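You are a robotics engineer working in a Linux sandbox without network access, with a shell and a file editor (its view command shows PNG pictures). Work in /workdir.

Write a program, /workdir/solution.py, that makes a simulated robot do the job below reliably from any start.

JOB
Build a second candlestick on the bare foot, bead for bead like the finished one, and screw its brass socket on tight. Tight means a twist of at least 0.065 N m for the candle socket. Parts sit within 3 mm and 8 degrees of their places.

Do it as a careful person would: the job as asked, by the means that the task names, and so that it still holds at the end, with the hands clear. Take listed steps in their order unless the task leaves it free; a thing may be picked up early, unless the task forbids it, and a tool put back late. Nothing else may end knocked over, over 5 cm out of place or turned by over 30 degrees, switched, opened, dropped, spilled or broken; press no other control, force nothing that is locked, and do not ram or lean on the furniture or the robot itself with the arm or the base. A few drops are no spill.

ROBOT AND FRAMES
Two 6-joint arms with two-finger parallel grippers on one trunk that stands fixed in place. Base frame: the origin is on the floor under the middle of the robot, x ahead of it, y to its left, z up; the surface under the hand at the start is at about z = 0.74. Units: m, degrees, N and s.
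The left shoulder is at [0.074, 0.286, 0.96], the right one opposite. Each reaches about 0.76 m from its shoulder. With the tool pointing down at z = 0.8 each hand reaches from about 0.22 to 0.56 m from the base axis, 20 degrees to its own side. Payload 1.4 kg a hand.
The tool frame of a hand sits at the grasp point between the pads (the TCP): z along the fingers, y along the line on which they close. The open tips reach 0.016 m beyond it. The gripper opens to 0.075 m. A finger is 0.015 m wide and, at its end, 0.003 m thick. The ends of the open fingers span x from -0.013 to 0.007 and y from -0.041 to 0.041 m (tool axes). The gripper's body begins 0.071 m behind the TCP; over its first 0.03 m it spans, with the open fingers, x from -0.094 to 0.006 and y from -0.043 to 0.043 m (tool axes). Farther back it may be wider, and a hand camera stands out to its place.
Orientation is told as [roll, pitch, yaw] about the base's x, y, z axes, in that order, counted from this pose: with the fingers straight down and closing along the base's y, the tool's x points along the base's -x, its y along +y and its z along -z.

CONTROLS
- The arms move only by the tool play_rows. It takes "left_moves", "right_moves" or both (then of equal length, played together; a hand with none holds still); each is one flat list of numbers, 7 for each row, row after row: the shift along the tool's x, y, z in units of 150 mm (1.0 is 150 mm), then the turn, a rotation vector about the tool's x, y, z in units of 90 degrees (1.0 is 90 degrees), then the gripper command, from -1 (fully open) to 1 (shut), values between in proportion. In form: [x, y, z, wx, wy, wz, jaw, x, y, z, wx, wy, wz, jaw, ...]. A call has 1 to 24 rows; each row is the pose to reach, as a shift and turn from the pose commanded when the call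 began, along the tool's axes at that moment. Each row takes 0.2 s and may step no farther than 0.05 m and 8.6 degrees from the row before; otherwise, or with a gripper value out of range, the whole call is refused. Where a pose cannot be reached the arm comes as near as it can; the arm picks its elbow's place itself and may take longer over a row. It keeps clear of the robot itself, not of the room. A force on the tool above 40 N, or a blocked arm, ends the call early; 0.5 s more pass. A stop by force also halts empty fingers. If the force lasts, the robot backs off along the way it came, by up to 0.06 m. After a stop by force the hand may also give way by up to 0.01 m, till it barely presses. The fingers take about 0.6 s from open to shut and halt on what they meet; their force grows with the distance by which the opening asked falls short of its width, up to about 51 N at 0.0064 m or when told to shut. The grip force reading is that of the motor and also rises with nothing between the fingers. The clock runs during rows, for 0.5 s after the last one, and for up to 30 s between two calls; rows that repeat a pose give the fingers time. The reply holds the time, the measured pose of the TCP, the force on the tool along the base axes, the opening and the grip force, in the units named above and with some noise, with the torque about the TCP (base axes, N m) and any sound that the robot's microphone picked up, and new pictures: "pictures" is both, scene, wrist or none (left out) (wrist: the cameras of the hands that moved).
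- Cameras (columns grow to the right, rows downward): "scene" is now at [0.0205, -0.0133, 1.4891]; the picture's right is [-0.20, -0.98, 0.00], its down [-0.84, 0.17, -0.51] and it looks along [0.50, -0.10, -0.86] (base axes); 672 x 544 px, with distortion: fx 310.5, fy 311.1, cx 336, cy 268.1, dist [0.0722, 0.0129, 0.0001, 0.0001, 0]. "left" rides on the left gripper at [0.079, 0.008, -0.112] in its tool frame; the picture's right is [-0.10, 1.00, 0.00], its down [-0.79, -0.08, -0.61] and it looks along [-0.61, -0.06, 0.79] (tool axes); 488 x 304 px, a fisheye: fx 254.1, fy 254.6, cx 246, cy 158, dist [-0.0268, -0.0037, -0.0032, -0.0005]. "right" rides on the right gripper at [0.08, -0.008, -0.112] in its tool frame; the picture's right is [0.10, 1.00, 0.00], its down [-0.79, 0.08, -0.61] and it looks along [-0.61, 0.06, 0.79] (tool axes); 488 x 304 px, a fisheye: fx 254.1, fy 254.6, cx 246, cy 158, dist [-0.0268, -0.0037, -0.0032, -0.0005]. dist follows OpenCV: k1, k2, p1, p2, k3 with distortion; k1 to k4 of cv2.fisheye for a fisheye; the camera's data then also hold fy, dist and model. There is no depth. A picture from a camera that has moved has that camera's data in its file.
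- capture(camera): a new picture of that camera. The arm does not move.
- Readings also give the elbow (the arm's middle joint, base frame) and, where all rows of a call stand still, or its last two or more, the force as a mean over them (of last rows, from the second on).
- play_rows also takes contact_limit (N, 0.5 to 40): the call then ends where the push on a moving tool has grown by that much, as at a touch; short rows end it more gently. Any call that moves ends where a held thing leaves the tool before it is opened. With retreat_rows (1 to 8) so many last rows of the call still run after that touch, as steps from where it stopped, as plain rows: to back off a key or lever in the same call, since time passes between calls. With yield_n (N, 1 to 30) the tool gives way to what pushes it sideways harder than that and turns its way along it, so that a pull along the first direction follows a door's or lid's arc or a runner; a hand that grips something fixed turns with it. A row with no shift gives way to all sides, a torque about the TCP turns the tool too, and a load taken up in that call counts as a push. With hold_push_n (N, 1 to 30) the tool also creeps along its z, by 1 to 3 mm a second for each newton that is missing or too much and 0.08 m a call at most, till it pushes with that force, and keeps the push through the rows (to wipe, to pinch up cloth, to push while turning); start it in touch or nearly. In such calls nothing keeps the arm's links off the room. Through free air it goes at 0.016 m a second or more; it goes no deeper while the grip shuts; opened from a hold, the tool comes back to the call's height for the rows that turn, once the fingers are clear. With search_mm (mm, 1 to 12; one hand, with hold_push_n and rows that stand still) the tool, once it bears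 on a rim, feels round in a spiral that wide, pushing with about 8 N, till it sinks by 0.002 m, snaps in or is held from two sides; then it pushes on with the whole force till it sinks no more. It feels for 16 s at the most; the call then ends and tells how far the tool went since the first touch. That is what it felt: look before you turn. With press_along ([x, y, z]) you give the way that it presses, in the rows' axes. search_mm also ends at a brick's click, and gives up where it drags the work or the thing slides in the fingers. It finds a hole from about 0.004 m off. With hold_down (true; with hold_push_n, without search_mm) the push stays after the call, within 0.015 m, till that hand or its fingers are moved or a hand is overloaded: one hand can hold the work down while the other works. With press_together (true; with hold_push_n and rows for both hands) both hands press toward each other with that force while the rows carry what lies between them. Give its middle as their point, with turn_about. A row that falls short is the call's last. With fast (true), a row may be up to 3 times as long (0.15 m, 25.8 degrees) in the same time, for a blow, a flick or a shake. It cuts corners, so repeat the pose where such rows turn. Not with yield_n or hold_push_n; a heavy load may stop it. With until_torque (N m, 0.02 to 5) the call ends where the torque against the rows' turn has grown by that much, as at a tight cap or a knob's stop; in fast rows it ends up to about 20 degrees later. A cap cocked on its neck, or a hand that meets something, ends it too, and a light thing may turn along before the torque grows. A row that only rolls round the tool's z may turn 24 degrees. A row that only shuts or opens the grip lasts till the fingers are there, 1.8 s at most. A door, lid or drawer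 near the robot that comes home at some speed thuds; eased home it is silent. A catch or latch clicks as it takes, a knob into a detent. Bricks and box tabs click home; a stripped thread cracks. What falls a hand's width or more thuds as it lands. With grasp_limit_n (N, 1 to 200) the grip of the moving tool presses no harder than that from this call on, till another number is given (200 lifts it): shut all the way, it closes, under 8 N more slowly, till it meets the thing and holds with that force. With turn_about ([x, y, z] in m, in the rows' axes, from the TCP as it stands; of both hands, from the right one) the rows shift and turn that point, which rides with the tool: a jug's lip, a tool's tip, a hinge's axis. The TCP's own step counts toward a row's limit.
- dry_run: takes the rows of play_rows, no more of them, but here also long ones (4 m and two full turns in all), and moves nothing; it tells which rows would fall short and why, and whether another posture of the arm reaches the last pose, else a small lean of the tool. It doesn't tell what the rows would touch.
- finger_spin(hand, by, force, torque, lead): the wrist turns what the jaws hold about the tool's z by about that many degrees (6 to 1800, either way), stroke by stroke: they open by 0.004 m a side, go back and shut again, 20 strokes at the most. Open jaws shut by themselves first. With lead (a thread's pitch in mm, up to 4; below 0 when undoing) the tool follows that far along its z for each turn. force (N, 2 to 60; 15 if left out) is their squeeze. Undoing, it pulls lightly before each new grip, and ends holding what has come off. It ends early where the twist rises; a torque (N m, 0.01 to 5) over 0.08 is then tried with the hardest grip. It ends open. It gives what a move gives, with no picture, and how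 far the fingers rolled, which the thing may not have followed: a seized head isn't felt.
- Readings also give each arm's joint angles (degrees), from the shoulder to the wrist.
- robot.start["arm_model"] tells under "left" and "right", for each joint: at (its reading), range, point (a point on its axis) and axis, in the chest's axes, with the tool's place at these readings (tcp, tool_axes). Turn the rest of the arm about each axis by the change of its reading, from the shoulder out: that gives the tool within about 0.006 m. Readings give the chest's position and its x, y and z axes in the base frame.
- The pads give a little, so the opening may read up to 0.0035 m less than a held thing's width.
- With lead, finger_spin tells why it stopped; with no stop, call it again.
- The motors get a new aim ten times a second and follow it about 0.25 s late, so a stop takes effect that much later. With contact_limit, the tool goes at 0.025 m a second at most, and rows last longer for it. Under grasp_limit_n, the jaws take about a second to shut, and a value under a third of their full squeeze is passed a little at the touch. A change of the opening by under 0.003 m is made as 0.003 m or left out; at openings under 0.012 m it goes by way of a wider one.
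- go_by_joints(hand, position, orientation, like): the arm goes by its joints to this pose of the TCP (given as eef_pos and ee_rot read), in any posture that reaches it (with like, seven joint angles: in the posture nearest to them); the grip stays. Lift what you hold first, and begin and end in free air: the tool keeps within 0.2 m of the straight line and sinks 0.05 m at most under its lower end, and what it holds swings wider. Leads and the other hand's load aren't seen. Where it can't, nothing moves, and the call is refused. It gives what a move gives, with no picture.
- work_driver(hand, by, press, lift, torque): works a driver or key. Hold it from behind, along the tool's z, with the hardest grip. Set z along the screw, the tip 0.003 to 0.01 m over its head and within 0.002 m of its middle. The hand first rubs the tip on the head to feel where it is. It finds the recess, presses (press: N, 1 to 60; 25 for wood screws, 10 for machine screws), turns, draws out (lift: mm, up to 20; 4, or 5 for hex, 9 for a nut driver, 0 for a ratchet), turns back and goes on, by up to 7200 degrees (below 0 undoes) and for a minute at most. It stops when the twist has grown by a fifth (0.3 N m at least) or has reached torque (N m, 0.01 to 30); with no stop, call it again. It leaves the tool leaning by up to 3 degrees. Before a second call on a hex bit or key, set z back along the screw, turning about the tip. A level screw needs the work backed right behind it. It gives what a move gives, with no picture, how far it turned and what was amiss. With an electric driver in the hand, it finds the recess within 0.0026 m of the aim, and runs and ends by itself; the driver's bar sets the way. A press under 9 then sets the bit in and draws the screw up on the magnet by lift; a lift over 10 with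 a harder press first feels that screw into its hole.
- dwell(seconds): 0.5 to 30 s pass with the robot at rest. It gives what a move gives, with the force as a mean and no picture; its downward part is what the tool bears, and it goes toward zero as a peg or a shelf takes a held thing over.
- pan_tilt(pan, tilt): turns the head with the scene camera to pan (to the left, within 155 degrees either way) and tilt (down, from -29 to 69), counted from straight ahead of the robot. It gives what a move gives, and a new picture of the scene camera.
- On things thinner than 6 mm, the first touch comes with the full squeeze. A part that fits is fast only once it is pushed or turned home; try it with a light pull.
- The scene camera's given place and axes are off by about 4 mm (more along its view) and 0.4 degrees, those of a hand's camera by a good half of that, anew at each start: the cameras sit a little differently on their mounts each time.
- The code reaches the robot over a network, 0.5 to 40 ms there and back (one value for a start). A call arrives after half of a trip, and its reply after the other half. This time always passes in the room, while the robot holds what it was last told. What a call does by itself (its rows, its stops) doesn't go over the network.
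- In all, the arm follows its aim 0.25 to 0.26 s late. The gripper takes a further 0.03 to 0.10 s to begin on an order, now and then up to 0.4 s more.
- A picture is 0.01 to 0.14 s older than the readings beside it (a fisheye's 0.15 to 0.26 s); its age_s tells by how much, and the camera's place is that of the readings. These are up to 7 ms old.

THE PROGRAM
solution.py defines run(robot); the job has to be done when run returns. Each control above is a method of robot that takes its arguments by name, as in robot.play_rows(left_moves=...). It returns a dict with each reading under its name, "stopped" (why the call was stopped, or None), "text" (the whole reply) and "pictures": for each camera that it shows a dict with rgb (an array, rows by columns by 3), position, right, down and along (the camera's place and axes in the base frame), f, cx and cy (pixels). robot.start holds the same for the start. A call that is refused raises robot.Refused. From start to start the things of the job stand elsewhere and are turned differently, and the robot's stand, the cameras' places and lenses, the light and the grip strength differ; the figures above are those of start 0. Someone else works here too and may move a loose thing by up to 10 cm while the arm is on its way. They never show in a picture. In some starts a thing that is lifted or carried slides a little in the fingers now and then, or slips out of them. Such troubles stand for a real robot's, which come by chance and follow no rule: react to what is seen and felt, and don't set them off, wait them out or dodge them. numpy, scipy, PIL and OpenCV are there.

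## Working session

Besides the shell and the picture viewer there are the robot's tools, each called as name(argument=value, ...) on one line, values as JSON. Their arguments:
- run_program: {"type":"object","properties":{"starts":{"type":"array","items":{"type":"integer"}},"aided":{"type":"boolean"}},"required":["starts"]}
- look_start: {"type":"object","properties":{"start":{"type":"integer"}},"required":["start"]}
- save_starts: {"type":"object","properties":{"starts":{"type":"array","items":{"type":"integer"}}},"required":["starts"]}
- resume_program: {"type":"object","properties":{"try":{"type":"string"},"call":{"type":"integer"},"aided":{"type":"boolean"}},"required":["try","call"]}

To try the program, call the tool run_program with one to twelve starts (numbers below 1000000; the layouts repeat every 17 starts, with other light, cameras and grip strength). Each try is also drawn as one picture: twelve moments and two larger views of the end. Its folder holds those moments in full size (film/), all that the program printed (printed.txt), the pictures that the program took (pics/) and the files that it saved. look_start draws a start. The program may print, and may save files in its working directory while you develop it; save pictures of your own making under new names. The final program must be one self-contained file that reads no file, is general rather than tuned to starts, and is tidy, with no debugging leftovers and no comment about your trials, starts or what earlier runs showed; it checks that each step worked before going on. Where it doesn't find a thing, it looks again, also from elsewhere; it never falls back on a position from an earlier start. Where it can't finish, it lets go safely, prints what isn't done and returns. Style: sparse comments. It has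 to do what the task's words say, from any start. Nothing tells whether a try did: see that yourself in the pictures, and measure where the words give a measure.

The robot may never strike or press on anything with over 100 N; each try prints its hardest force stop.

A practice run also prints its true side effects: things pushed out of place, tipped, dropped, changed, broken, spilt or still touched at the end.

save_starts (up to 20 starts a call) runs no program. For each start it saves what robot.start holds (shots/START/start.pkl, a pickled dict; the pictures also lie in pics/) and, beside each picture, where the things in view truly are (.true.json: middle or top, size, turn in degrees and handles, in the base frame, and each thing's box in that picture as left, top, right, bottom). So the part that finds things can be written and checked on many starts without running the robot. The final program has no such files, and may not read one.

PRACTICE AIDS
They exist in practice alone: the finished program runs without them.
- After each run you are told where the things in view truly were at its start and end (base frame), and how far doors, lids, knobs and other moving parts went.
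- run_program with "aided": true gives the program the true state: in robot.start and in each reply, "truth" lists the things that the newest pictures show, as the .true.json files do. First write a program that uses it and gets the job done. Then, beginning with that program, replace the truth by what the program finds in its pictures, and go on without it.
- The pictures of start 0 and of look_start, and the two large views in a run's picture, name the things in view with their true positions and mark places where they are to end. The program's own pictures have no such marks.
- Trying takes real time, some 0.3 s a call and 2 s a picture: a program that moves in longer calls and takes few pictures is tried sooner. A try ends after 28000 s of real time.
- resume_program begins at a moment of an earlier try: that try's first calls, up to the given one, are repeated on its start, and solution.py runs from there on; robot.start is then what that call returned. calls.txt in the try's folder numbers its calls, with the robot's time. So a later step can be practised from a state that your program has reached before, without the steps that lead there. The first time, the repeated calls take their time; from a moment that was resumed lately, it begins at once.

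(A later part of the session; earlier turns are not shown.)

```bash
cd /workdir && cat scratch/e11.py; echo ------; cat scratch/x12.py; echo ------; cat scratch/e13.py | tail -70; echo; cat tools/state.py; cat tools/moves.py; cat tools/lg.py
```

```text
def experiment(robot):
    job = note.job = Job(robot); job.setbacks = 0
    job.get_bearings()
    for k in range(25):
        try:
            job.step()
        except Trouble as e:
            note('TROUBLE', e); print(e); job.setbacks += 1
            if job.setbacks > 2 or any(a.held for a in job.arms): break
        if len(job.bench.stack) == 7: break
    print(len(job.bench.stack), 'beads')
    job.survey()
------


def screw_on(self, arm):
    bench, robot = self.bench, self.robot
    low, high = stroke_range(arm, bench.foot.at(TIP + 0.02))
    high = min(high, low + 200)
    note('range', low, high)
    self.find_rod(arm, tool_axes(high))
    held = arm.held
    def state(what):
        r = arm.reply
        T = r.get('truth') or robot.capture(camera='scene')['truth']
        S = {t['name'][:7]: t for t in T}; s, f = S.get('candle '), S.get('candles')
        note(what, 'z %.1f' % ((arm.kin.pose(arm.q)[0] + arm.kin.pose(arm.q)[1] @ held.at(-.019) - bench.foot.at(TIP))[2] * 1000), 'lag', (arm.aim - arm.motor).round(2), 'tz', r[arm.side + '_torque'][2], 'fz', r[arm.side + '_ft_force'][2], s and (s['centre'][2], s['yaw'], s['tilt']), f and (f['centre'][:2], f['yaw'], f['tilt']), [l for l in r['text'].split('\n') if 'sound' in l])
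    state('on')
    for k in range(14):
        z = -0.004 - 0.0005 * k
        for a, b in zip(np.linspace(high, low, 3), np.linspace(high, low, 3)[1:]):
            self.turn_hand(arm, held, a, b, z - 0.003); state('turn%d' % k)
        arm.relax(); arm.grip(0.038, 4)
        self.turn_hand(arm, held, low, high, z + 0.001); arm.grip(0, 7, grasp_limit_n=12); state('regrip')
    arm.held = None; arm.relax(); arm.grip(0.045, 4); arm.glide(arm.kin.pose(arm.q)[0] + 0.045 * UP)
    bench.stack.append('socket')
Job.screw_on = screw_on

def experiment(robot):
    job = restored(robot, 7)
    for k in range(6):
        try:
            job.step()
        except Trouble as e:
            note('TROUBLE', e); print(e); job.setbacks += 1
            if job.setbacks > 2 or any(a.held for a in job.arms): break
        if len(job.bench.stack) == 8: break
    job.survey()
------


def restored(robot, beads):
    job = note.job = Job.__new__(Job); job.setbacks = 0
    robot.start = dict(robot.start); now = dict(robot.start)
    robot.start.update({'stopped': None, 'time': 0.0, 'left_eef_pos': [0.2629, 0.0591, 0.9996], 'left_ee_rot': [-1.4, 0.3, -1.0], 'left_ft_force': [-0.7, -0.4, 0.4], 'left_torque': [-0.04, -0.01, -0.01], 'left_grip_width': 0.0749, 'left_finger_force': 0.0, 'left_joint angles': [43.8, 15.7, 0.0, 82.3, 81.3, 88.7, 42.8], 'left_elbow': [0.1262, 0.2369, 1.214], 'right_eef_pos': [0.2811, -0.1808, 1.018], 'right_ee_rot': [1.2, -0.1, 0.6], 'right_ft_force': [-0.1, -0.4, 0.8], 'right_torque': [0.02, -0.01, 0.01], 'right_grip_width': 0.0749, 'right_finger_force': 0.0, 'right_joint angles': [23.7, 4.0, 0.0, 91.8, 83.6, 88.9, 23.1], 'right_elbow': [0.095, -0.285, 1.2229], 'chest position': [0.0, -0.0, 0.9601], 'chest axes': [[1.0, 0.0, 0.0], [0.0, 1.0, 0.0], [0.0, 0.0, 1.0]], 'head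 pan, tilt': [-11.3, 59.5], 'arm_model': {'left': {'at': [43.75, 15.73, 0.0, 82.26, 81.26, 88.72, 42.78], 'range': [[-148.0, 173.0], [-88.0, 118.0], [0.0, 0.0], [2.0, 175.0], [-88.0, 88.0], [2.0, 178.0], [-118.0, 118.0]], 'point': [[0.06, 0.3, -0.0409], [0.0744, 0.2862, 0.0], [0.0744, 0.2862, 0.0], [0.1261, 0.2367, 0.2541], [0.3074, 0.0631, 0.2795], [0.3366, 0.0351, 0.206], [0.3079, 0.0616, 0.1702]], 'axis': [[0.0, 0.0, -1.0], [0.6916, 0.7223, 0.0], [0.0, 0.0, 0.0], [0.6916, 0.7223, 0.0], [0.6916, 0.7223, 0.0], [0.7223, -0.6915, 0.013], [0.0061, 0.0251, 0.9997]], 'slides': [False, False, False, False, False, False, False], 'tcp': [0.2631, 0.059, 0.0395], 'tool_axes': [[-0.9998, 0.0172, 0.0056], [0.0171, 0.9995, -0.0252], [-0.0061, -0.0251, -0.9997]]}, 'right': {'at': [23.67, 4.0, 0.0, 91.79, 83.59, 88.91, 23.12], 'range': [[-148.0, 173.0], [-88.0, 118.0], [0.0, 0.0], [2.0, 175.0], [-88.0, 88.0], [2.0, 178.0], [-118.0, 118.0]], 'point': [[0.06, -0.3, -0.0409], [0.0783, -0.2919, 0.0], [0.0783, -0.2919, 0.0], [0.0952, -0.2846, 0.2634], [0.324, -0.1843, 0.2983], [0.3609, -0.1681, 0.2248], [0.3248, -0.1832, 0.189]], 'axis': [[0.0, 0.0, 1.0], [-0.4015, 0.9159, 0.0], [0.0, 0.0, 0.0], [-0.4015, 0.9159, 0.0], [-0.4015, 0.9159, 0.0], [-0.9158, -0.4014, -0.0108], [0.0023, 0.0218, -0.9998]], 'slides': [False, False, False, False, False, False, False], 'tcp': [0.2811, -0.1808, 0.058], 'tool_axes': [[-1.0, -0.0096, -0.0025], [-0.0097, 0.9997, 0.0217], [0.0023, 0.0218, -0.9998]]}}})
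    robot.start['pictures'] = {s: dict(p, rgb=np.zeros((304, 488, 3), np.uint8)) for s, p in {'left': {'position': [0.1848, 0.0701, 1.1128], 'right': [0.1165, 0.9929, -0.0246], 'down': [0.7887, -0.0774, 0.6099], 'along': [0.6037, -0.0904, -0.792], 'f': 254.1, 'cx': 246.0, 'cy': 158.0, 'fy': 254.6, 'dist': [-0.0268, -0.0037, -0.0032, -0.0005], 'model': 'fisheye', 'age_s': 0.252}, 'right': {'position': [0.2011, -0.1917, 1.1297], 'right': [-0.1053, 0.9942, 0.0225], 'down': [0.7845, 0.0691, 0.6162], 'along': [0.6111, 0.0825, -0.7873], 'f': 254.1, 'cx': 246.0, 'cy': 158.0, 'fy': 254.6, 'dist': [-0.0268, -0.0037, -0.0032, -0.0005], 'model': 'fisheye', 'age_s': 0.163}}.items()}
    Job.__init__(job, robot)
    for a, e, g in zip(job.arms, [[-0.3188743446475694, 0.3967039809684664, 0.0382255997828341, -0.622574801263474, -1.8004430565182579, 1.5982008520588178, -2.716760904257783, 2.970358326787262, -0.6501926874472013, 0.15494992253488526, -1.272079406027106, 0.03579360845589436, 1.2973876334163623, 1.9133480314837028, -1.9318398686373057, -0.36916865725975895, 0.051680669653790125, 0.0180270753298463], [0.2847927449391624, 0.20200131467898103, 0.44103406112732346, -0.49077107204865744, 1.1274410623952056, -0.869987701125171, -1.2909276010092545, 1.0573769200542298, -1.0538309285791514, 0.022543750605147024, -1.18371071489773, 0.0316983804803257, 1.0136924280093347, 0.44464470881239065, -0.11917230576949434, -0.07958561656368804, 0.10755210838187193, -0.21388361754227594]], [[0.9599548256552632, 1.007357661350057, 1.1427931208335669], [0.9599548256552632, 0.9599548256552632, 1.0937751327006595]]):
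        a.jaw = 1.0 if a.side == 'left' else -1.0; a.set_errors(np.array(e)); a.gains = np.array(g); a.read(robot.dwell(seconds=0.5)); a.take_aim()
    pic = robot.capture(camera='scene')['pictures']['scene']
    job.gains = white_balance([View(pic)]); job.scene = View(pic, job.gains); job.scene.p, job.scene.R = np.array([0.022841652398791917, -0.0019424396765248533, 1.4909947263449979]), np.array([[-0.0058443113327190255, -0.8486141493960234, 0.528980027477323], [-0.9999801056067671, 0.0037041801298941116, -0.005105628290790636], [0.0023732711022292326, -0.5289993426219247, -0.8486189151143441]])
    return job
    b = job.bench
    if b.model.p[0] < b.foot.p[0]: b.model, b.foot = b.foot, b.model
    job.wanted = 'blue spacer red white green spacer orange socket'.split(); b.stack = job.wanted[:beads]; b.things = []
    return job



def experiment(robot):
    job = note.job = Job.__new__(Job)
    try:
        Job.__init__ = Cell.__init__
        job = restored(robot, 7)
    except Trouble as e:
        print(e); job = note.job
    L, Rt = job.arms; arm = L
    L.jaw = 1.0
    class B: pass
    held = Body('socket', [-0.0006, -0.0001, 0.0133], [0, 0, -1])
    p, R = arm.kin.pose(arm.q); foot = Body('foot', [0.2584, 0.1534, 0.824]); job.bench = B(); job.bench.foot = foot
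    yaw = math.degrees(math.atan2(-R[1, 0], -R[0, 0])); note('yaw', yaw, held.moved(p, R).p, arm.width)
    def state(what):
        r = arm.reply
        S = {t['name'][:7]: t for t in r['truth']}; s, f = S.get('candle '), S.get('candles')
        note(what, 'lag', (arm.aim - arm.motor).round(2)[3:], '%.2f' % (arm.aim - arm.motor)[5], 'tz', r[arm.side + '_torque'][2], 'F', r['left_finger_force'], s and f and ((s['yaw'] - f['yaw']) % 360, f['centre'][:2], f['yaw'], f['tilt']), [l for l in r['text'].split('\n') if 'sound' in l or 'crack' in l])
    def turn(a, b, z):
        job.turn_hand(arm, held, a, b, z)
    arm.grip(0, 7, grasp_limit_n=35)
    turn(yaw, yaw - 150, -0.012); state('go'); low = yaw - 150
    def regrip(low, F):
        arm.relax(); arm.grip(0.038, 4); turn(low, yaw, -0.009); arm.grip(0, 7, grasp_limit_n=F)
    regrip(low, 35)
    turn(yaw, yaw - 40, -0.012); state('free')
    regrip(yaw - 40, 60)
    arm.burden = -1.8; arm.relax(); note('press', arm.reply['left_ft_force'])
    for k in range(14):
        turn(yaw - 10 * k, yaw - 10 * k - 10, -0.011); state('held')
    arm.burden = 0; arm.relax(); arm.grip(0.045, 4)

# prints python source that restores a Job from a try's log (for resume_program experiments)
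import sys; sys.path.insert(0,'/workdir/tools')
from lg import *
L=load(sys.argv[1]); D=[kw for n,kw,r,t in L if n=='data' and t=='errors'][0]
print('''

def restored(robot, beads):
    job = note.job = Job.__new__(Job); job.setbacks = 0
    robot.start = dict(robot.start); now = dict(robot.start)
    robot.start.update(%r)
    robot.start['pictures'] = {s: dict(p, rgb=np.zeros((304, 488, 3), np.uint8)) for s, p in %r.items()}
    Job.__init__(job, robot)
    for a, e, g in zip(job.arms, %r, %r):
        a.set_errors(np.array(e)); a.gains = np.array(g); a.read(robot.dwell(seconds=0.5)); a.take_aim()
    pic = robot.capture(camera='scene')['pictures']['scene']
    job.gains = white_balance([View(pic)]); job.scene = View(pic, job.gains); job.scene.p, job.scene.R = np.array(%r), np.array(%r)
    job.bench, job.doubt = Bench(job.scene), 0.0
    b = job.bench
    if b.model.p[0] < b.foot.p[0]: b.model, b.foot = b.foot, b.model
    job.wanted = 'blue spacer red white green spacer orange socket'.split(); b.stack = job.wanted[:beads]; b.things = []
    return job
'''%({k:v for k,v in L[0][2].items() if k not in('pictures','truth','text')},{s:{k:(v.tolist() if hasattr(v,'tolist') else v) for k,v in L[0][2]['pictures'][s].items() if k!='rgb'} for s in('left','right')},[e.tolist() for e in D['errors']],[g.tolist() for g in D['gains']],D['scene'][0].tolist(),D['scene'][1].tolist()))
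# when things moved in an aided run, and how near the arms' modelled surface came meanwhile
import sys,glob; sys.path.insert(0,'/workdir/tools')
from vis import *
class R0:
    def __init__(s,st): s.start=st
def setup(L):
    arms=[Arm(R0(L[0][2]),s) for s in('left','right')]
    D=[kw for n,kw,r,t in L if n=='data' and t=='errors']
    if D:
        for a,e,g in zip(arms,D[0]['errors'],D[0]['gains']): a.set_errors(e); a.gains=g
    return arms,(D[0] if D else None)
def moves(run):
    L=load(run); arms,_=setup(L); last={}; path=[]
    for i,(n,kw,r,tg) in enumerate(L):
        if 'left_eef_pos' in r:
            for a in arms:
                q0=a.q; a.read(r); qs=[a.q]
                if a.side+'_moves' in kw:
                    rows=np.array(kw[a.side+'_moves']).reshape(-1,7); p0,R=a.plain.pose(q0)
                    qs+=[a.plain.solve(p0+R@w[:3]*.15,R@rot(w[3:6]*math.pi/2))[0] for w in rows]
                    path.append((i,a.side,*arm_balls(a.kin,np.array(qs),a.width)))
        T=r.get('truth') or []
        sp=[t for t in T if 'spacer' in t['name']]
        for t in T:
            k=t['name']; c=np.array(t['centre'])
            if 'spacer' in k:
                old=[x for x in last if 'spacer' in x]
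                if len(old)<2 and all(norm(last[x][1]-c)>.003 for x in old): k+=str(len(old))
                else:
                    k=min(old,key=lambda x:norm(last[x][1]-c))
                    if norm(last[k][1]-c)>.003 and len(sp)==2:
                        o=np.array([s for s in sp if s is not t][0]['centre']); k=max(old,key=lambda x:norm(last[x][1]-o))
            if k in last and norm(last[k][1]-c)>.0025:
                j,c0,t0=last[k]; near=min([((norm(ce-c0)-ra).min(),ii,s) for ii,s,ce,ra in path if ii>j] or [(9,0,'')])
                print(run,k[:14],'calls %d-%d'%(j,i),c0,'t%d'%t0,'->',c,'t%d'%t['tilt'],'nearest %.0f mm at %d %s'%(near[0]*1000,near[1],near[2]))
            last[k]=(i,c,t['tilt'])
def replay(L,arms):
    """steps the arms through a log; yields (index, name, kw, reply, tag)"""
    for a in arms: a.aim=None; a.read(L[0][2]); a.aim=a.motor.copy()
    for i,(n,kw,r,t) in enumerate(L):
        if 'left_eef_pos' in r:
            for a in arms:
                if n=='go_by_joints' and kw['hand']==a.side: a.aim=np.delete(kw['like'],2)
                if a.side+'_moves' in kw:
                    p0,R=a.plain.pose(a.aim); w=np.array(kw[a.side+'_moves'][-7:]); a.aim=a.plain.solve(p0+R@w[:3]*.15,R@rot(w[3:6]*math.pi/2))[0]
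                a.read(r)
        yield i,n,kw,r,t
def views_of(L,arms):
    out=[]
    for i,n,kw,r,t in replay(L,arms):
        for a in arms:
            if n=='play_rows' and a.side in (r.get('pictures') or {}):
                w=View(r['pictures'][a.side],a.gains); w.arm,w.q,w.gap=a,a.q,a.width; w.truth=r.get('truth'); w.call,w.tag=i,t; out.append(a.place(w))
    return out
if __name__=='__main__':
    for pat in sys.argv[1:]:
        for d in sorted(glob.glob('/workdir/runs/'+pat)): moves(d.split('/')[-1])
import pickle,sys,numpy as np,cv2
def load(run): return pickle.load(open(f'/workdir/runs/{run}/log.pkl','rb'))
def extra(text):
    return [l for l in text.split('\n') if not l.startswith(('time:','left_','right_','chest','head pan'))]
def sheet(ims,cols,path='/workdir/scratch/m.png',scale=1,labels=None):
    ims=[np.ascontiguousarray(cv2.resize(i,None,fx=scale,fy=scale,interpolation=cv2.INTER_CUBIC if scale>=1 else cv2.INTER_AREA)) for i in ims]
    h=max(i.shape[0] for i in ims);w=max(i.shape[1] for i in ims)
    rows=-(-len(ims)//cols);M=np.zeros((rows*h,cols*w,3),np.uint8)
    for k,i in enumerate(ims):
        if labels: cv2.putText(i,str(labels[k]),(3,14),0,0.5,(255,255,0),1)
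        M[k//cols*h:k//cols*h+i.shape[0],k%cols*w:k%cols*w+i.shape[1]]=i
    cv2.imwrite(path,M[...,::-1])
COL=[(200,0,0),(0,130,0),(0,0,220),(200,130,0),(160,0,160),(0,150,150),(0,0,0)]
def plot(series,title='',w=560,h=260,line=True,equal=False):
    im=np.full((h,w,3),255,np.uint8)
    X=np.concatenate([np.asarray(s[0],float) for s in series]);Y=np.concatenate([np.asarray(s[1],float) for s in series])
    x0,x1,y0,y1=X.min(),X.max()+1e-9,Y.min(),Y.max()+1e-9
    fx=lambda x:int(45+(x-x0)/(x1-x0)*(w-55)); fy=lambda y:int(h-20-(y-y0)/(y1-y0)*(h-40))
    def ticks(a,b):
        s=10**np.floor(np.log10((b-a)/4)); s*= 5 if (b-a)/s>20 else 2 if (b-a)/s>10 else 1
        return np.arange(np.ceil(a/s),b/s)*s
    for t in ticks(x0,x1): cv2.line(im,(fx(t),15),(fx(t),h-20),(225,225,225)); cv2.putText(im,'%g'%t,(fx(t)-8,h-5),0,.35,(0,0,0))
    for t in ticks(y0,y1): cv2.line(im,(45,fy(t)),(w,fy(t)),(225,225,225)); cv2.putText(im,'%.3g'%t,(2,fy(t)+3),0,.35,(0,0,0))
    for k,(x,y) in enumerate(series):
        P=[(fx(a),fy(b)) for a,b in zip(x,y)]
        if line: cv2.polylines(im,[np.array(P)],False,COL[k%7],1,cv2.LINE_AA)
        for p in P: cv2.circle(im,p,2,COL[k%7],-1)
    cv2.putText(im,title,(50,12),0,.45,(0,0,0))
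    return im
```

```bash
cd /workdir && cat src/calib.py; cat runs/018_start0/notes.txt | cut -c1-170 | head -120
```

```text
# usual size and spread of the errors of the joint readings (degrees), the arm's root and the camera's mount (mm, degrees)
ARM_USUAL = np.array([0, 0.3, -0.1, 0, 0, 0, 0, 0, -1.8, 0, -1.05, 0, 0, 0, 0, 0, 0, 0])
ARM_DOUBT = np.array([0.6, 0.5, 0.6, 2.6, 2.2, 2.2, 12, 5, 3, 0.4, 0.4, 0.2, 1.6, 1.3, 2.4, 0.25, 0.2, 0.2])


def in_sight(arm, pixels, gap, margin):
    flat = pixels.reshape(-1, 2)
    free = arm.lens.shows(flat, margin)
    for hull in arm.hulls(gap):
        free &= depth_inside(hull, flat) < -margin
    return free.reshape(pixels.shape[:-1])


def telling_poses(arm, marks, room, count):
    """Poses from which the marks tell the most about the arm's errors, in a short order."""
    rng = np.random.default_rng(1)
    poses = []
    while len(poses) < 800:
        mark = marks[rng.integers(len(marks))]
        R = tool_axes(arm.kin.bearing(mark) + rng.uniform(-85, 85), rng.uniform(-25, 40), rng.uniform(-25, 25))
        ray = R @ arm.eye_axes @ unit([rng.uniform(-0.5, 0.5), rng.uniform(-0.5, 0), 1])
        q, margin = arm.kin.solve(mark - ray * rng.uniform(0.19, 0.36) - R @ arm.eye, R)
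        poses += [q] if margin > 8 else []
    poses = np.array(poses)
    poses = poses[room(poses) > 0.025]
    errors, pixels = arm.errors, arm.pixels(poses, marks[None])
    worth = in_sight(arm, pixels, JAW_SPAN, 25) & (norm(marks - arm.camera(poses)[0][:, None]) < 0.45)
    slopes = []
    for step in np.diag(ARM_DOUBT) / 100:
        arm.set_errors(errors + step)
        slopes.append(100 * (arm.pixels(poses, marks[None]) - pixels) * worth[..., None])
    arm.set_errors(errors)
    slopes = np.stack(slopes, -1).reshape(len(poses), -1, 18)
    gains, known, chosen = slopes.transpose(0, 2, 1) @ slopes, np.eye(18), []
    for _ in range(min(count, len(poses))):
        chosen.append(int(np.argmax(np.linalg.slogdet(known + gains)[1])))
        known = known + gains[chosen[-1]]
        gains[chosen[-1]] = 0
    order = [arm.q]
    while chosen:
        nearest = min(chosen, key=lambda i: norm((poses[i] - order[-1]) * JOINT_LEVER))
        chosen.remove(nearest)
        order.append(poses[nearest])
    return order[1:]


FINGERTIPS = np.array([(0.0052, -0.0397, 0.0155), (0.0052, 0.0397, 0.0155)])


def find_fingertips(arm, views):
    """Pixels of the two open fingertips, from pictures with changing backgrounds."""
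    shades = np.array([view.light.max(2) / np.median(view.light.max(2)[:120]) for view in views])
    grey = np.sort(np.minimum(shades, 1), 0)[-2].astype(np.float32)
    steps, found = np.arange(-24, 24, 0.2, dtype=np.float32), []
    for guess in np.float32(arm.lens.lens((FINGERTIPS - arm.mount[0]) @ arm.mount[1])):
        patch = cv2.remap(grey, *np.meshgrid(guess[0] + steps, guess[1] + steps), cv2.INTER_CUBIC)
        dark = patch < (np.percentile(patch[-30:], 10) + np.median(patch[:70])) / 2
        labels = cv2.connectedComponents(dark.astype(np.uint8))[1]
        rows, columns = np.nonzero(labels == np.bincount(labels[-10:][dark[-10:]]).argmax())
        end = rows[12]
        found.append(guess + [steps[columns[rows < end + 14]].mean(), steps[end]])
    return np.array(found)


class Calibration:
    """Fits the arms' errors, the scene camera's place and the places of marks to the directions in which these were seen."""

    def __init__(self, arms, scene):
        self.arms, self.scene, self.given = arms, scene, (scene.p, scene.R)
        self.doubt = np.concatenate([ARM_DOUBT, ARM_DOUBT, [5, 5, 6, 0.4, 0.4, 0.4]])
        self.x = np.zeros(len(self.doubt))
        self.middles = [arm.plain.solve(np.array([0.4, 0.5 * arm.plain.root[1], 0.87]), tool_axes(0))[0] for arm in arms]

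    def apply(self, x):
        x = x * self.doubt
        for arm, errors in zip(self.arms, x[:36].reshape(2, 18)):
            arm.set_errors(ARM_USUAL + errors)
        self.scene.p, self.scene.R = self.given[0] + x[36:39] / 1000, self.given[1] @ rot(np.radians(x[39:]))

    def solve(self, marks, sights, sharpness, scales):
        """marks are (place, height, how far that may be off); sights are (view, mark's index, direction in the camera's axes)."""
        places, heights, gives = (np.array(column) for column in zip(*marks))
        groups = []
        for arm in self.arms + [None]:
            own = [sight for sight in sights if getattr(sight[0], 'arm', None) is arm]
            if own:
                groups.append((arm, np.array([view.q for view, _, _ in own]) if arm else None,
                               np.array([i for _, i, _ in own]), unit([way for _, _, way in own])))

        def misses(x):
            self.apply(x[:42])
            points, parts = places + 0.03 * x[42:].reshape(-1, 3), []
            for arm, q, index, ways in groups:
                p, R = arm.camera(q) if arm else (self.scene.p, self.scene.R)
                parts.append((unit(((points[index] - p)[:, None] @ R)[:, 0]) - ways)[:, :2].ravel() / (sharpness if arm else 0.003))
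            for arm, q in zip(self.arms, self.middles):
                parts.append((arm.lens.lens((FINGERTIPS - arm.eye) @ arm.eye_axes) - arm.tips).ravel() / 0.35)
                parts.append((arm.kin.pose(q)[0] - arm.plain.pose(q)[0]) / [0.0025, 0.005, 0.002])
            return np.concatenate(parts + [(points[:, 2] - heights) / gives])

        x = np.concatenate([self.x, np.zeros(places.size)])
        for scale in scales:
            miss, step = misses(x), np.zeros(len(x))
            slopes = np.stack([(misses(x + change) - miss) / 1e-3 for change in np.eye(len(x)) * 1e-3], 1)
            for _ in range(3):
                weight = 1 / (1 + ((miss + slopes @ step) / scale) ** 2)
                step = -np.linalg.solve(slopes.T * weight @ slopes + np.eye(len(x)), slopes.T @ (weight * miss) + x)
            x = x + step
        self.x, self.miss = x[:42], float(np.percentile(np.abs(misses(x)), 70))
        return places + 0.03 * x[42:].reshape(-1, 3)

    def learn(self, views):
        """First by patches of colour, then by the outlines of the beads."""
        bench = Bench(self.scene)
        found = [thing for thing in loose_things(self.scene, bench.stands(), 0.004, bench.desk) if thing[0] != 'socket']
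        if len(found) < 4:
            raise Trouble('too few beads are in sight')
        beads = [Body(kind, p) for kind, p, _, _ in found]
        first = [(self.scene, i, way) for i, (_, _, way, _) in enumerate(found)]
        for grow, near, scales in ((0.015, 0.045, (100, 20, 8, 4)), (0.004, 0.012, (8, 4, 2.5, 2))):
            sights = []
            for view in views:
                for kind, p, way, whole in loose_things(view.arm.place(view), bench.stands(), grow, bench.desk):
                    misses = [norm(bead.p - p) if bead.kind == kind else 1 for bead in beads]
                    sights += [(view, int(np.argmin(misses)), way)] if whole and min(misses) < near else []
            marks = [(bead.p, bench.desk.level(bead.p) + bead.shape.half, 0.001 if bench.is_level(bead) else 0.004) for bead in beads]
            for bead, p in zip(beads, self.solve(marks, first + sights, 0.002, scales)):
                bead.p = p
            bench = Bench(self.scene)
        marks, outlined = [], []
        for i, bead in enumerate(beads):
            own = sorted((view.arm.place(view) for view, k, _ in sights if k == i), key=lambda view: -norm(view.p - bead.p))
            others = bench.stands() + [other for other in beads if other is not bead]
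            bead = own and find_pose(bead, own[-3:], others) or bead
            upright = bead.score > 0.5 and bead.tilt() < 12 and bench.is_level(bead)
            marks.append((bead.p, bench.desk.level(bead.p) + bead.shape.half, 0.0003 if upright else 0.005))
            for view in own:
                seen = fit(Body(bead.kind, bead.p, UP if upright else bead.axis, 0.003, 0.02), [view], (3, 2, 1.5), others=others)
                outlined += [(view, i, (seen.p - view.p) @ view.R)] if seen.score > 0.55 else []
        self.solve(marks, first + outlined, 0.0013, (4, 2.5, 2))
        self.count = [sum(view.arm is arm for view, _, _ in outlined) for arm in self.arms]
[38 87s] calibration 0.4094 [36, 32]
[46 108s] stand [0.475 0.092 0.834] 1.1677 0.8139 
[46 108s] model ['blue', 'spacer', 'red', 'white', 'green', 'spacer', 'orange'] 0.6875
[52 123s] stand [ 0.491 -0.075  0.834] 0.0645 0.836 vs [-2.4 -1.  -0.4] t0
[52 123s] grip foot right 20 False 0.035 0.3628 6.173
[55 128s] hover [ 1.8  1.4 -0.9] 0.8652
[58 134s] at grip [ 0.867 -0.309  0.363]
[59 136s] closed 0.0049 0.005 51.2
[61 140s] held [ 8.5  0.  30.3] 19.659 0.0003 [0.85, 0.88] vs [-2.7 -0.7 -0.2] t1
[61 140s] set down 1.7545 [0.259 0.158 0.855] 0.0
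[64 148s] held [ 8.4  0.  30.3] 19.7317 -0.0002 [0.88, 0.88] vs [-2.  -0.2 -0.3] t1
[65 152s] down [-1.8 -2.8  0.2] vs [-2.  -0.3 -0.7] t1
[77 181s] stand [0.258 0.154 0.824] 0.1103 0.762 vs [-1.2 -0.9  0.2] t0
[81 191s] examined blue 1 0.0017 0.6519 vs [-2.  -0.2  0. ] t0
[81 191s] grip blue right 20 False 0.047 0.3557 1.1789
[84 198s] hover [-1.2 -0.4  0.8] 0.7431
[85 201s] at grip [0.299 0.342 0.693]
[86 204s] closed 0.0323 0.033 14.5
[88 208s] held [1.6 0.  5.9] 20.5235 -0.0051 [0.65, 0.59] vs [-4.5 -1.2  1. ] t0
[91 217s] held [ 1.4 -0.   6. ] 19.9293 -0.0005 [0.58, 0.57] vs [-3.  -2.2  0.3] t0
[91 217s] rod [-1.2  0.1 -0. ] 0.0169 0.8592 vs [-2.4 -0.9  0. ] t0
[93 221s] held [1.3 0.1 5.8] 19.4827 -0.0 [0.55, 0.55] vs [-2.5 -2.6  0.3] t0
[93 221s] rod [ 0.795 -0.018 -0.001] 0.0119 0.8836 vs [-1.6 -0.9  0. ] t0
[93 221s] miss [ 1.9 -0.3 -4.2] true [ 1. -2. -4.] t0/0
[95 223s] held [1.3 0.1 5.8] 19.2288 0.0011 [0.6, 0.59] vs [-2.5 -2.5 -0.1] t0
[95 223s] rod [-0.731 -0.463 -0.024] 0.0131 0.9076 vs [-2.3 -1.3  0. ] t0
[95 223s] miss [-0.   0.1 -3.9] true [ 0. -1. -4.] t0/0
[96 225s] dipped -0.6336 true [ 0.  0. 12.] t2/0
[97 229s] lowered [-0.049 -0.144 -0.199] true [-1.  0. 84.] t1/0
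[106 251s] stand [0.257 0.153 0.823] 0.3159 0.9119 vs [-1.6 -2.3 -1.2] t0
[106 251s] shown [0.714]
[112 267s] examined spacer 1 0.0014 0.6622 vs [-2.1 -1.   0.5] t0
[112 267s] grip spacer left 0 False 0.04 0.0219 0.0946
[115 274s] hover [ 0.444  0.271 -0.442] 0.6049
[116 277s] at grip [ 0.588 -0.37   0.081]
[117 280s] closed 0.0247 0.026 14.7
[119 283s] held [ 0.4 -0.2 12. ] 1.3053 -0.0043 [0.7, 0.73] vs [-1.7 -1.  -1.3] t0
[121 288s] held [-0.8 -0.1 13.8] 0.8929 0.0237 [0.64, 0.73] vs [-0.4 -2.7 -3.2] t2
[121 288s] rod [0.311 0.187 0.008] 0.0163 0.8688 vs [-1.2 -1.2  0. ] t0
[123 292s] held [-0.7 -0.2 13.8] 0.5599 0.018 [0.68, 0.59] vs [ 0.  -2.7 -2.8] t1
[123 292s] rod [ 0.045 -0.124  0.015] 0.0186 0.8703 vs [-1.1 -1.3  0. ] t0
[123 292s] miss [ 0.8  0.4 -5.6] true [ 2.  -1.  -8.5] t1/0
[124 294s] dipped -0.5408 true [1.  0.  8.5] t2/0
[125 298s] lowered [ 0.5 -1.3  0.5] true [ 0.   0.  76.5] t1/0
[131 311s] stand [0.258 0.153 0.822] 0.5784 0.8702 vs [-0.6 -2.  -1.6] t0
[131 311s] shown [0.75  0.545]
[137 324s] examined red 1 0.0004 0.628 vs [-2.9 -1.8  0. ] t180
[137 324s] grip red left 0 False 0.044 0.612 0.7367
[143 345s] hover [ 1.1  0.1 -0.2] 0.7359
[145 349s] at grip [ 1.2  0.5 -0.2]
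[146 352s] closed 0.0289 0.03 14.7
[148 355s] held [0.4 0.2 6.8] -0.2883 -0.0128 [0.62, 0.61] vs [-2.  -2.1  0.9] t180
[151 362s] held [0.6 0.2 6.7] -0.3578 -0.0279 [0.64, 0.69] vs [-2.7 -0.4  1.1] t178
[151 362s] rod [-1.1 -0.7  0. ] 0.0214 0.9031 vs [-1.7 -1.   0. ] t0
[153 366s] held [0.7 0.1 6.7] 0.2748 -0.0287 [0.68, 0.67] vs [-2.4 -0.8 -0.1] t178
[153 366s] rod [ 0.45  -0.092  0.005] 0.0423 0.9057 vs [-1.2 -1.1  0. ] t0
[153 366s] miss [ 0.2 -0.3 -5.9] true [-1.  0. -6.] t178/0
[154 369s] dipped 0.4121 true [ 0.  0. 11.] t176/0
[155 372s] lowered [0.2 0.9 1.2] true [-1.  0. 78.] t178/0
[161 384s] stand [0.258 0.153 0.823] 0.3805 0.8344 vs [-1.3 -2.  -0.6] t0
[161 384s] shown [0.714 0.727 0.75 ]
[167 399s] examined white 1 0.0035 0.7378 vs [-1.8 -1.1 -0. ] t0
[167 399s] grip white left 0 False 0.046 0.2471 0.2797
[170 409s] hover [0.176 0.442 0.963] 0.7179
[171 412s] at grip [ 0.26   0.662 -0.619]
[172 415s] closed 0.0312 0.032 14.7
[174 419s] held [ 0.6 -0.1 10.1] 0.3402 -0.001 [0.59, 0.59] vs [-1.  -1.1 -0.2] t0
[176 424s] held [ 0.6 -0.1 10.2] 0.5463 -0.0003 [0.52, 0.46] vs [-1.1 -1.1 -0.2] t0
[176 424s] rod [0.431 0.814 0.007] 0.0393 0.8026 vs [-0.9 -1.1 -0. ] t0
[178 428s] held [ 0.7 -0.1 10.2] 0.7092 0.0017 [0.57, 0.55] vs [-1.  -1.2  0.2] t1
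[178 428s] rod [0.465 0.006 0.015] 0.045 0.8406 vs [-0.4 -1.1  0. ] t0
[178 428s] miss [ 0.6  1.1 -6.2] true [ 0.  1. -6.] t1/0
[181 431s] held [ 0.6 -0.1 10.2] 0.7614 0.0043 [0.52, 0.53] vs [-1.9 -1.5  0.1] t1
[181 431s] rod [-0.833 -0.272  0.002] 0.0354 0.8266 vs [-1.3 -1.4  0. ] t0
[181 431s] miss [-0.4  0.1 -6.1] true [-1.  0. -6.] t1/0
[182 433s] dipped 1.5391 true [ 0. -1.  9.] t3/0
[183 437s] lowered [0.116 0.374 0.077] true [ 0.  0. 76.] t1/0
[189 449s] stand [0.258 0.154 0.823] 0.6247 0.7724 vs [-0.6 -0.9 -0.8] t0
[189 449s] shown [0.714 0.727 0.667 1.   ]
[195 463s] examined green 1 0.0009 0.6044 vs [-2.3 -2.2 -0. ] t0
[195 463s] grip green left 0 False 0.036 0.3188 0.3811
[201 484s] hover [ 1.2  0.5 -0.3] 0.6758
[202 487s] at grip [ 0.484 -0.043 -0.016]
[203 490s] closed 0.0209 0.022 15.2
[205 494s] held [-1.  -0.1  6.6] -1.5558 0.0068 [0.78, 0.72] vs [-1.9 -0.8 -0.3] t0
[207 499s] held [-1.1 -0.2  6.6] -1.8153 0.0089 [0.77, 0.77] vs [-1.9 -1.3  0.3] t1
[207 499s] rod [-0.842 -0.522  0.005] 0.0299 0.8296 vs [-1.4 -1.1  0. ] t0
[209 503s] held [-1.1 -0.1  6.6] -1.6522 0.0074 [0.8, 0.78] vs [-1.7 -1.6  0.1] t1
[209 503s] rod [ 0.681 -0.328  0.012] 0.0373 0.8314 vs [-0.7 -1.4  0. ] t0
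[209 503s] miss [-0.1  0.2 -6. ] true [-1.  0. -6.] t1/0
[210 505s] dipped 0.3931 true [ 0.  0. 11.] t4/0
[211 508s] lowered [-0.909  0.049  0.647] true [ 0.  1. 68.] t2/0
[217 522s] stand [0.257 0.157 0.823] 2.2597 0.6062 vs [-1.6  2.2 -0.5] t0
[217 522s] shown [0.607 0.636 0.75  0.917 0.857]
[223 535s] examined spacer 1 0.0014 0.587 vs [-2.7 -0.5  0.5] t0
[223 535s] grip spacer left 0 False 0.04 0.2977 0.3451
[228 556s] hover [ 1.7 -0.3 -0. ] 0.6071
[229 560s] at grip [ 0.202 -0.705  0.336]
[230 562s] closed 0.0251 0.026 15.3
[232 566s] held [ 1.  -0.2 12.1] 1.5128 -0.0062 [0.71, 0.69] vs [-1.9 -1.3 -0.8] t0
[234 572s] held [ 0.8 -0.1 12.2] 2.1031 -0.0078 [0.68, 0.64] vs [-1.3 -1.3 -1.8] t1
[234 572s] rod [ 0.8 -3.5  0. ] 0.0192 0.785 vs [-1.5 -0.9  0. ] t0
[236 575s] held [ 0.8 -0.1 12.3] 1.9917 -0.0158 [0.67, 0.7] vs [-0.4 -1.6 -1.2] t2
[236 575s] rod [ 0.256 -0.375  0.015] 0.0108 0.822 vs [-1.2 -1.2  0.1] t0
[236 575s] miss [-0.8 -0.6 -4.2] true [ 0.  -1.  -5.5] t2/0
[238 577s] held [ 0.8 -0.1 12.4] 1.754 -0.019 [0.63, 0.67] vs [-1.4 -2.1 -1.3] t2
[238 577s] rod [-0.103 -0.467  0.014] 0.0069 0.8545 vs [-1.3 -1.7  0.1] t0
[238 577s] miss [ 0.   0.4 -4.1] true [ 0.   0.  -5.5] t2/0
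[239 580s] dipped 0.7653 true [ 1.  -1.   8.5] t2/0
[240 582s] lowered [ 0.065  0.123 -0.725] true [ 1.   0.  40.5] t2/0
[246 594s] stand [0.257 0.154 0.824] 0.393 0.806 vs [-1.6 -1.4 -0.1] t0
[246 594s] shown [0.714 0.818 0.667 1.    0.821 0.818]
[251 606s] examined orange 1 0.0008 0.8362 vs [-3.2 -0.6 -0. ] t0
[251 606s] grip orange left 0 False 0.04 0.4291 0.4851
[256 626s] hover [ 2.2 -0.9 -0.5] 0.871
[257 629s] at grip [ 0.3  0.2 -1.1]
[258 632s] closed 0.0243 0.026 14.7
[260 636s] held [-1.7 -0.1  6.4] -2.2023 0.0027 [0.86, 0.81] vs [-1.  -0.9  0.3] t0
[262 641s] held [-1.8 -0.1  6.5] -2.2351 0.0021 [0.8, 0.85] vs [-2.1 -0.9 -0.7] t2
[262 641s] rod [-0.42   0.576  0.003] 0.0223 0.7645 vs [-1.7 -1.2  0. ] t0
```

```bash
cd /workdir && cut -c1-200 runs/020_start0/notes.txt | head -90; cut -c1-200 runs/022_start0/notes.txt | head -30
```

```text
[14 689s] stand [0.257 0.156 0.825] 0.9742 0.6237 vs [-1.7  0.7  0.5] t0
[21 708s] examined socket 2 48.8695 0.5294 vs [-2.  -0.5 -0.2] t48
[21 708s] grip socket right 60 False 0.042 0.2418 6.2192
[24 717s] hover [-1.4 -0.4  0.6] 0.6416
[25 720s] at grip [ 0.552  0.447 -0.589]
[26 723s] closed 0.0277 0.028 14.7
[28 726s] held [ 8.7 -0.   8. ] 60.9165 0.0019 [0.62, 0.67] vs [-3.6 -0.9  0.2] t49
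[28 726s] set down 1.9781 [ 0.28  -0.04   0.772] 15.9169
[31 734s] held [8.1 0.1 8.1] 59.3234 -0.0116 [0.54, 0.53] vs [-2.  -1.2 -0.3] t15
[32 737s] down [-2.  -2.  -1.3] vs [-2.1 -1.6 -1.4] t16
[40 757s] examined socket 1 0.0036 0.8582 vs [-2.  -1.8 -0. ] t0
[40 757s] grip socket left 0 False 0.042 0.0484 0.0813
[46 778s] hover [0.053 0.963 0.676] 0.5706
[49 784s] at grip [ 0.081 -0.454 -0.303]
[50 786s] closed 0.0274 0.028 15.0
[52 790s] held [-0.6 -0.1 13.3] -0.1161 -0.0 [0.81, 0.85] vs [-1.2 -0.5  0. ] t1
[52 790s] range -156.6024 43.3976
[54 795s] held [-0.6 -0.1 13.3] -0.1161 -0.0 [0.84, 0.79] vs [-2.1 -1.3  0.4] t1
[54 795s] rod [ 0.123 -0.944  0.002] 0.0218 0.8495 vs [-1.1 -1.9  0.1] t0
[56 799s] held [-0.6 -0.1 13.3] -0.1161 -0.0 [0.65, 0.69] vs [-0.9 -1.4 -0.2] t0
[56 799s] rod [1.2 0.7 0. ] 0.026 0.919 vs [ 0.  -1.2  0.1] t0
[56 799s] miss [ 1.8 -0.8 -3.7] true [ 1. -1. -4.] t0/0
[58 801s] held [-0.6 -0.1 13.3] -0.1161 -0.0 [0.73, 0.71] vs [-1.9 -1.5  0.8] t0
[58 801s] rod [-0.651 -0.436  0.001] 0.0175 0.8757 vs [-0.6 -1.6  0.1] t0
[58 801s] miss [ 0.1 -0.1 -3.7] true [-1.  0. -3.] t0/0
[59 803s] dipped 6.8996 true [0. 0. 4.] t0/0
[59 803s] on z -4.1 lag [-0.   2.3  0.1 -1.   0.1 -0.1] tz 0.04 fz 5.4 (0.923, -67.0, 0) ([0.259, 0.155], -52.0, 0) []
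[61 810s] turn0 z -5.0 lag [ 0.4 -1.4  1.3  0.5  0.1 -1.2] tz 0.08 fz 2.2 (0.922, -164.0, 0) ([0.259, 0.155], -52.0, 0) []
[62 815s] turn0 z -5.4 lag [-0.3 -0.7  1.   0.8 -0.9 -1. ] tz 0.06 fz 1.2 (0.922, 97.0, 0) ([0.259, 0.155], -52.0, 0) []
[67 830s] regrip z -4.1 lag [-0.3 -1.5  1.  -1.   0.7  0.7] tz -0.04 fz 2.2 (0.922, 97.0, 0) ([0.259, 0.155], -52.0, 0) []
[69 836s] turn1 z -4.5 lag [ 0.6 -1.1  1.3  0.6 -0.9 -1. ] tz 0.05 fz 2.2 (0.922, -4.0, 0) ([0.259, 0.155], -52.0, 0) []
[70 841s] turn1 z -5.3 lag [-0.7 -0.8  1.2  0.4  1.  -1.2] tz 0.07 fz 2.5 (0.922, -105.0, 0) ([0.259, 0.155], -52.0, 0) []
[75 857s] regrip z -4.0 lag [-0.5 -1.1  0.7 -0.8  0.8  0.6] tz -0.06 fz 1.9 (0.922, -105.0, 0) ([0.259, 0.155], -52.0, 0) []
[77 863s] turn2 z -4.5 lag [ 0.5 -1.1  1.4  0.3 -1.1 -1. ] tz 0.07 fz 2.4 (0.921, 155.0, 0) ([0.259, 0.155], -52.0, 0) []
[78 869s] turn2 z -5.0 lag [-0.3 -0.6  1.2  0.5 -1.  -0.9] tz 0.09 fz 3.6 (0.921, 56.0, 0) ([0.259, 0.155], -52.0, 0) []
[83 884s] regrip z -4.5 lag [-0.4 -1.2  0.8 -0.8  0.8  0.8] tz -0.01 fz 0.2 (0.921, 56.0, 0) ([0.259, 0.155], -52.0, 0) []
[85 890s] turn3 z -5.0 lag [ 0.5 -1.1  1.4  0.4 -1.  -1.1] tz 0.05 fz 1.9 (0.921, -43.0, 0) ([0.259, 0.155], -52.0, 0) []
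[86 895s] turn3 z -5.4 lag [-0.6 -0.7  1.3  0.4  1.1 -1.2] tz 0.08 fz 2.8 (0.921, -143.0, 0) ([0.259, 0.155], -52.0, 0) []
[91 910s] regrip z -4.3 lag [-0.2 -1.3  1.  -1.  -0.1  0.8] tz -0.04 fz 2.0 (0.921, -143.0, 0) ([0.259, 0.155], -52.0, 0) []
[93 916s] turn4 z -5.3 lag [ 0.4 -1.2  1.6  0.3 -0.2 -1.3] tz 0.03 fz 3.1 (0.92, 116.0, 0) ([0.259, 0.155], -52.0, 0) []
[94 922s] turn4 z -5.8 lag [-0.5 -0.7  1.3  0.4 -1.  -1.4] tz 0.06 fz 3.0 (0.92, 16.0, 0) ([0.259, 0.155], -52.0, 0) []
[99 937s] regrip z -5.2 lag [-0.5 -1.1  0.8 -0.8  0.9  0.6] tz -0.05 fz 1.9 (0.92, 16.0, 0) ([0.259, 0.155], -52.0, 0) []
[101 943s] turn5 z -5.8 lag [ 0.5 -0.9  1.2  0.4 -1.1 -1. ] tz 0.1 fz 1.1 (0.92, -84.0, 0) ([0.259, 0.155], -52.0, 0) []
[102 948s] turn5 z -6.4 lag [-0.3 -0.8  1.4  0.4 -1.  -1.1] tz 0.08 fz 2.6 (0.919, 176.0, 0) ([0.259, 0.155], -52.0, 0) []
[107 964s] regrip z -5.3 lag [-0.4 -1.   0.8 -0.8  0.9  0.7] tz -0.09 fz 1.0 (0.919, 177.0, 0) ([0.259, 0.155], -52.0, 0) []
[109 970s] turn6 z -5.8 lag [ 0.5 -1.   1.5  0.3 -1.  -1. ] tz 0.06 fz 3.7 (0.919, 78.0, 0) ([0.259, 0.155], -52.0, 0) []
[110 975s] turn6 z -6.3 lag [-0.6 -0.5  1.2  0.5  0.8 -1. ] tz 0.1 fz 2.2 (0.919, -22.0, 0) ([0.259, 0.155], -52.0, 0) []
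[115 990s] regrip z -6.4 lag [-0.6 -1.1  0.8 -0.8  0.8  0.6] tz -0.03 fz 0.6 (0.919, -22.0, 0) ([0.259, 0.155], -52.0, 0) []
[117 997s] turn7 z -7.0 lag [ 0.4 -1.2  1.4  0.2 -1.2 -1.1] tz 0.11 fz 3.1 (0.919, -122.0, 0) ([0.259, 0.155], -52.0, 0) []
[118 1002s] turn7 z -7.6 lag [-0.2 -0.6  1.2  0.6 -1.  -0.8] tz 0.07 fz 2.6 (0.918, 137.0, 0) ([0.259, 0.155], -52.0, 0) []
[123 1017s] regrip z -6.6 lag [-0.5 -1.1  0.8 -0.9  0.8  0.4] tz -0.08 fz 1.3 (0.918, 137.0, 0) ([0.259, 0.155], -52.0, 0) []
[125 1023s] turn8 z -7.5 lag [ 0.4 -1.3  1.6  0.3 -1.1 -0.8] tz 0.06 fz 2.2 (0.918, 37.0, 0) ([0.259, 0.155], -52.0, 0) []
[126 1028s] turn8 z -7.8 lag [-0.5 -0.5  1.1  0.7 -1.  -1.3] tz 0.07 fz 3.7 (0.918, -62.0, 0) ([0.259, 0.155], -52.0, 0) []
[131 1044s] regrip z -6.3 lag [-0.5 -1.   0.9 -1.   0.8  0.6] tz -0.06 fz 1.4 (0.918, -62.0, 0) ([0.259, 0.155], -52.0, 0) []
[133 1050s] turn9 z -7.2 lag [ 0.5 -1.1  1.6  0.2 -1.  -1. ] tz 0.09 fz 3.3 (0.918, -162.0, 0) ([0.259, 0.155], -52.0, 0) []
[134 1055s] turn9 z -7.5 lag [-0.8 -0.6  1.3  0.4  0.7 -1.2] tz 0.03 fz 2.3 (0.917, 98.0, 0) ([0.259, 0.155], -52.0, 0) []
[139 1070s] regrip z -8.4 lag [-0.6 -1.2  0.8 -0.9  0.8  0.5] tz -0.09 fz 2.7 (0.917, 98.0, 0) ([0.259, 0.155], -52.0, 0) []
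[141 1076s] turn10 z -8.8 lag [ 0.5 -1.   1.2  0.4 -1.1 -1. ] tz 0.06 fz 2.7 (0.917, -2.0, 0) ([0.259, 0.155], -52.0, 0) []
[142 1082s] turn10 z -9.4 lag [-0.5 -0.6  1.   0.9 -1.  -1.8] tz 0.15 fz 2.4 (0.917, -102.0, 0) ([0.259, 0.155], -53.0, 0) []
[147 1097s] regrip z -8.3 lag [-0.3 -1.3  0.9 -1.   1.   0.8] tz -0.03 fz 0.3 (0.917, -102.0, 0) ([0.259, 0.155], -53.0, 0) []
[149 1104s] turn11 z -11.0 lag [ 0.2 -1.1  0.7 -0.1 -0.6 -1.9] tz 0.13 fz 2.2 (0.917, -144.0, 0) ([0.253, 0.156], -75.0, 0) []
[150 1109s] turn11 z -11.8 lag [-0.4 -0.8  0.8 -1.5  0.3 -1.2] tz 0.01 fz 1.5 (0.917, -179.0, 0) ([0.267, 0.172], -109.0, 0) []
[152 1111s] TROUBLE the left arm was stopped: stopped in row 4 (left hand): the held thing left the tool; the commanded pose is now the measured one
[6 1074s] yaw 43.6364 [0.258 0.153 0.919] 0.0277
[9 1084s] go lag [-1.4 -1.  -1.6] -1.61 tz 0.06 F 28.7 (1.0, [0.259, 0.155], -52.0, 0) []
[15 1100s] free lag [ 0.6 -1.  -1.3] -1.32 tz 0.11 F 34.2 (321.0, [0.259, 0.155], -52.0, 0) []
[20 1111s] press [0.0, 0.5, 16.5]
[21 1113s] held lag [-4.3  2.8 -0.9] -0.89 tz 0.11 F 50.8 (311.0, [0.259, 0.155], -52.0, 0) []
[22 1115s] held lag [-5.   2.8 -1.5] -1.52 tz 0.19 F 50.7 (302.0, [0.259, 0.155], -52.0, 0) []
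[23 1117s] held lag [-5.6  2.8 -1.9] -1.88 tz 0.2 F 50.5 (293.0, [0.259, 0.155], -52.0, 0) []
[24 1119s] held lag [-6.   3.5 -2.5] -2.52 tz 0.35 F 51.1 (283.0, [0.259, 0.155], -52.0, 0) []
[25 1121s] held lag [-6.2  3.5 -3. ] -3.03 tz 0.45 F 51.1 (275.0, [0.259, 0.155], -53.0, 0) []
[26 1123s] held lag [-6.7  0.6 -3.8] -3.76 tz 0.55 F 50.8 (266.0, [0.259, 0.155], -53.0, 0) []
[27 1126s] held lag [-6.6  1.8 -4.5] -4.54 tz 0.68 F 50.8 (258.0, [0.259, 0.155], -53.0, 0) []
[28 1128s] held lag [-6.3  1.8 -4.7] -4.69 tz 0.7 F 50.8 (251.0, [0.259, 0.155], -53.0, 0) []
[29 1130s] held lag [-5.9 -1.4 -3.3] -3.26 tz 0.47 F 50.8 (250.0, [0.259, 0.155], -53.0, 0) []
[30 1133s] held lag [-3.2 -1.3 -2.2] -2.23 tz 0.3 F 51.0 (250.0, [0.259, 0.155], -53.0, 0) []
[31 1135s] held lag [-2.7 -1.1 -4. ] -3.97 tz 0.58 F 50.9 (249.0, [0.259, 0.155], -55.0, 0) []
[32 1137s] held lag [-2.6 -1.  -4. ] -3.98 tz 0.58 F 51.3 (249.0, [0.257, 0.156], -64.0, 0) []
[33 1139s] held lag [-2.5 -1.3 -4.1] -4.12 tz 0.6 F 51.0 (249.0, [0.256, 0.158], -73.0, 0) []
[34 1141s] held lag [-2.6 -4.4 -3.9] -3.91 tz 0.53 F 50.3 (247.0, [0.256, 0.159], -81.0, 0) []
```

```bash
cd /workdir && ls runs/018_start0 runs/018_start0/pics | head -30; cat runs/018_start0/notes.txt | tail -12 | cut -c1-160; ls runs/018_start0/pics | grep scene.png | tail -3
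```

```text
runs/018_start0:
calls.txt
film
film.png
log.pkl
notes.txt
pics
printed.txt
solution.py

runs/018_start0/pics:
000_left.json
000_left.png
000_right.json
000_right.png
000_scene.json
000_scene.png
006_scene.json
006_scene.png
009_left.json
009_left.png
011_left.json
011_left.png
014_left.json
014_left.png
017_left.json
017_left.png
021_left.json
021_left.png
024_left.json
[262 641s] held [-1.8 -0.1  6.5] -2.2351 0.0021 [0.8, 0.85] vs [-2.1 -0.9 -0.7] t2
[262 641s] rod [-0.42   0.576  0.003] 0.0223 0.7645 vs [-1.7 -1.2  0. ] t0
[264 645s] held [-1.7 -0.1  6.5] -2.1004 0.0057 [0.74, 0.74] vs [-1.3 -1.3  0.1] t2
[264 645s] rod [ 0.515 -0.082  0.017] 0.0264 0.8262 vs [-1.2 -1.3  0. ] t0
[264 645s] miss [ 2.1  0.1 -6.1] true [ 2.  0. -6.] t2/0
[267 648s] held [-1.8 -0.2  6.5] -2.0525 0.0083 [0.77, 0.81] vs [-1.2 -1.6 -0.4] t2
[267 648s] rod [0.265 0.199 0.012] 0.0242 0.8118 vs [-0.9 -1.1  0. ] t0
[267 648s] miss [ 0.3  0.5 -5.6] true [ 0.  0. -6.] t2/0
[268 651s] dipped 1.4569 true [0. 0. 9.] t5/0
[269 653s] lowered [-0.087  0.435 -0.661] true [ 0.  0. 30.] t2/0
[275 664s] stand [0.258 0.154 0.824] 0.4861 0.8367 vs [-1.4 -0.8 -0.1] t0
[275 664s] shown [0.714 0.727 0.667 1.    0.75  0.818 0.909]
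256_scene.png
287_scene.png
317_scene.png
```

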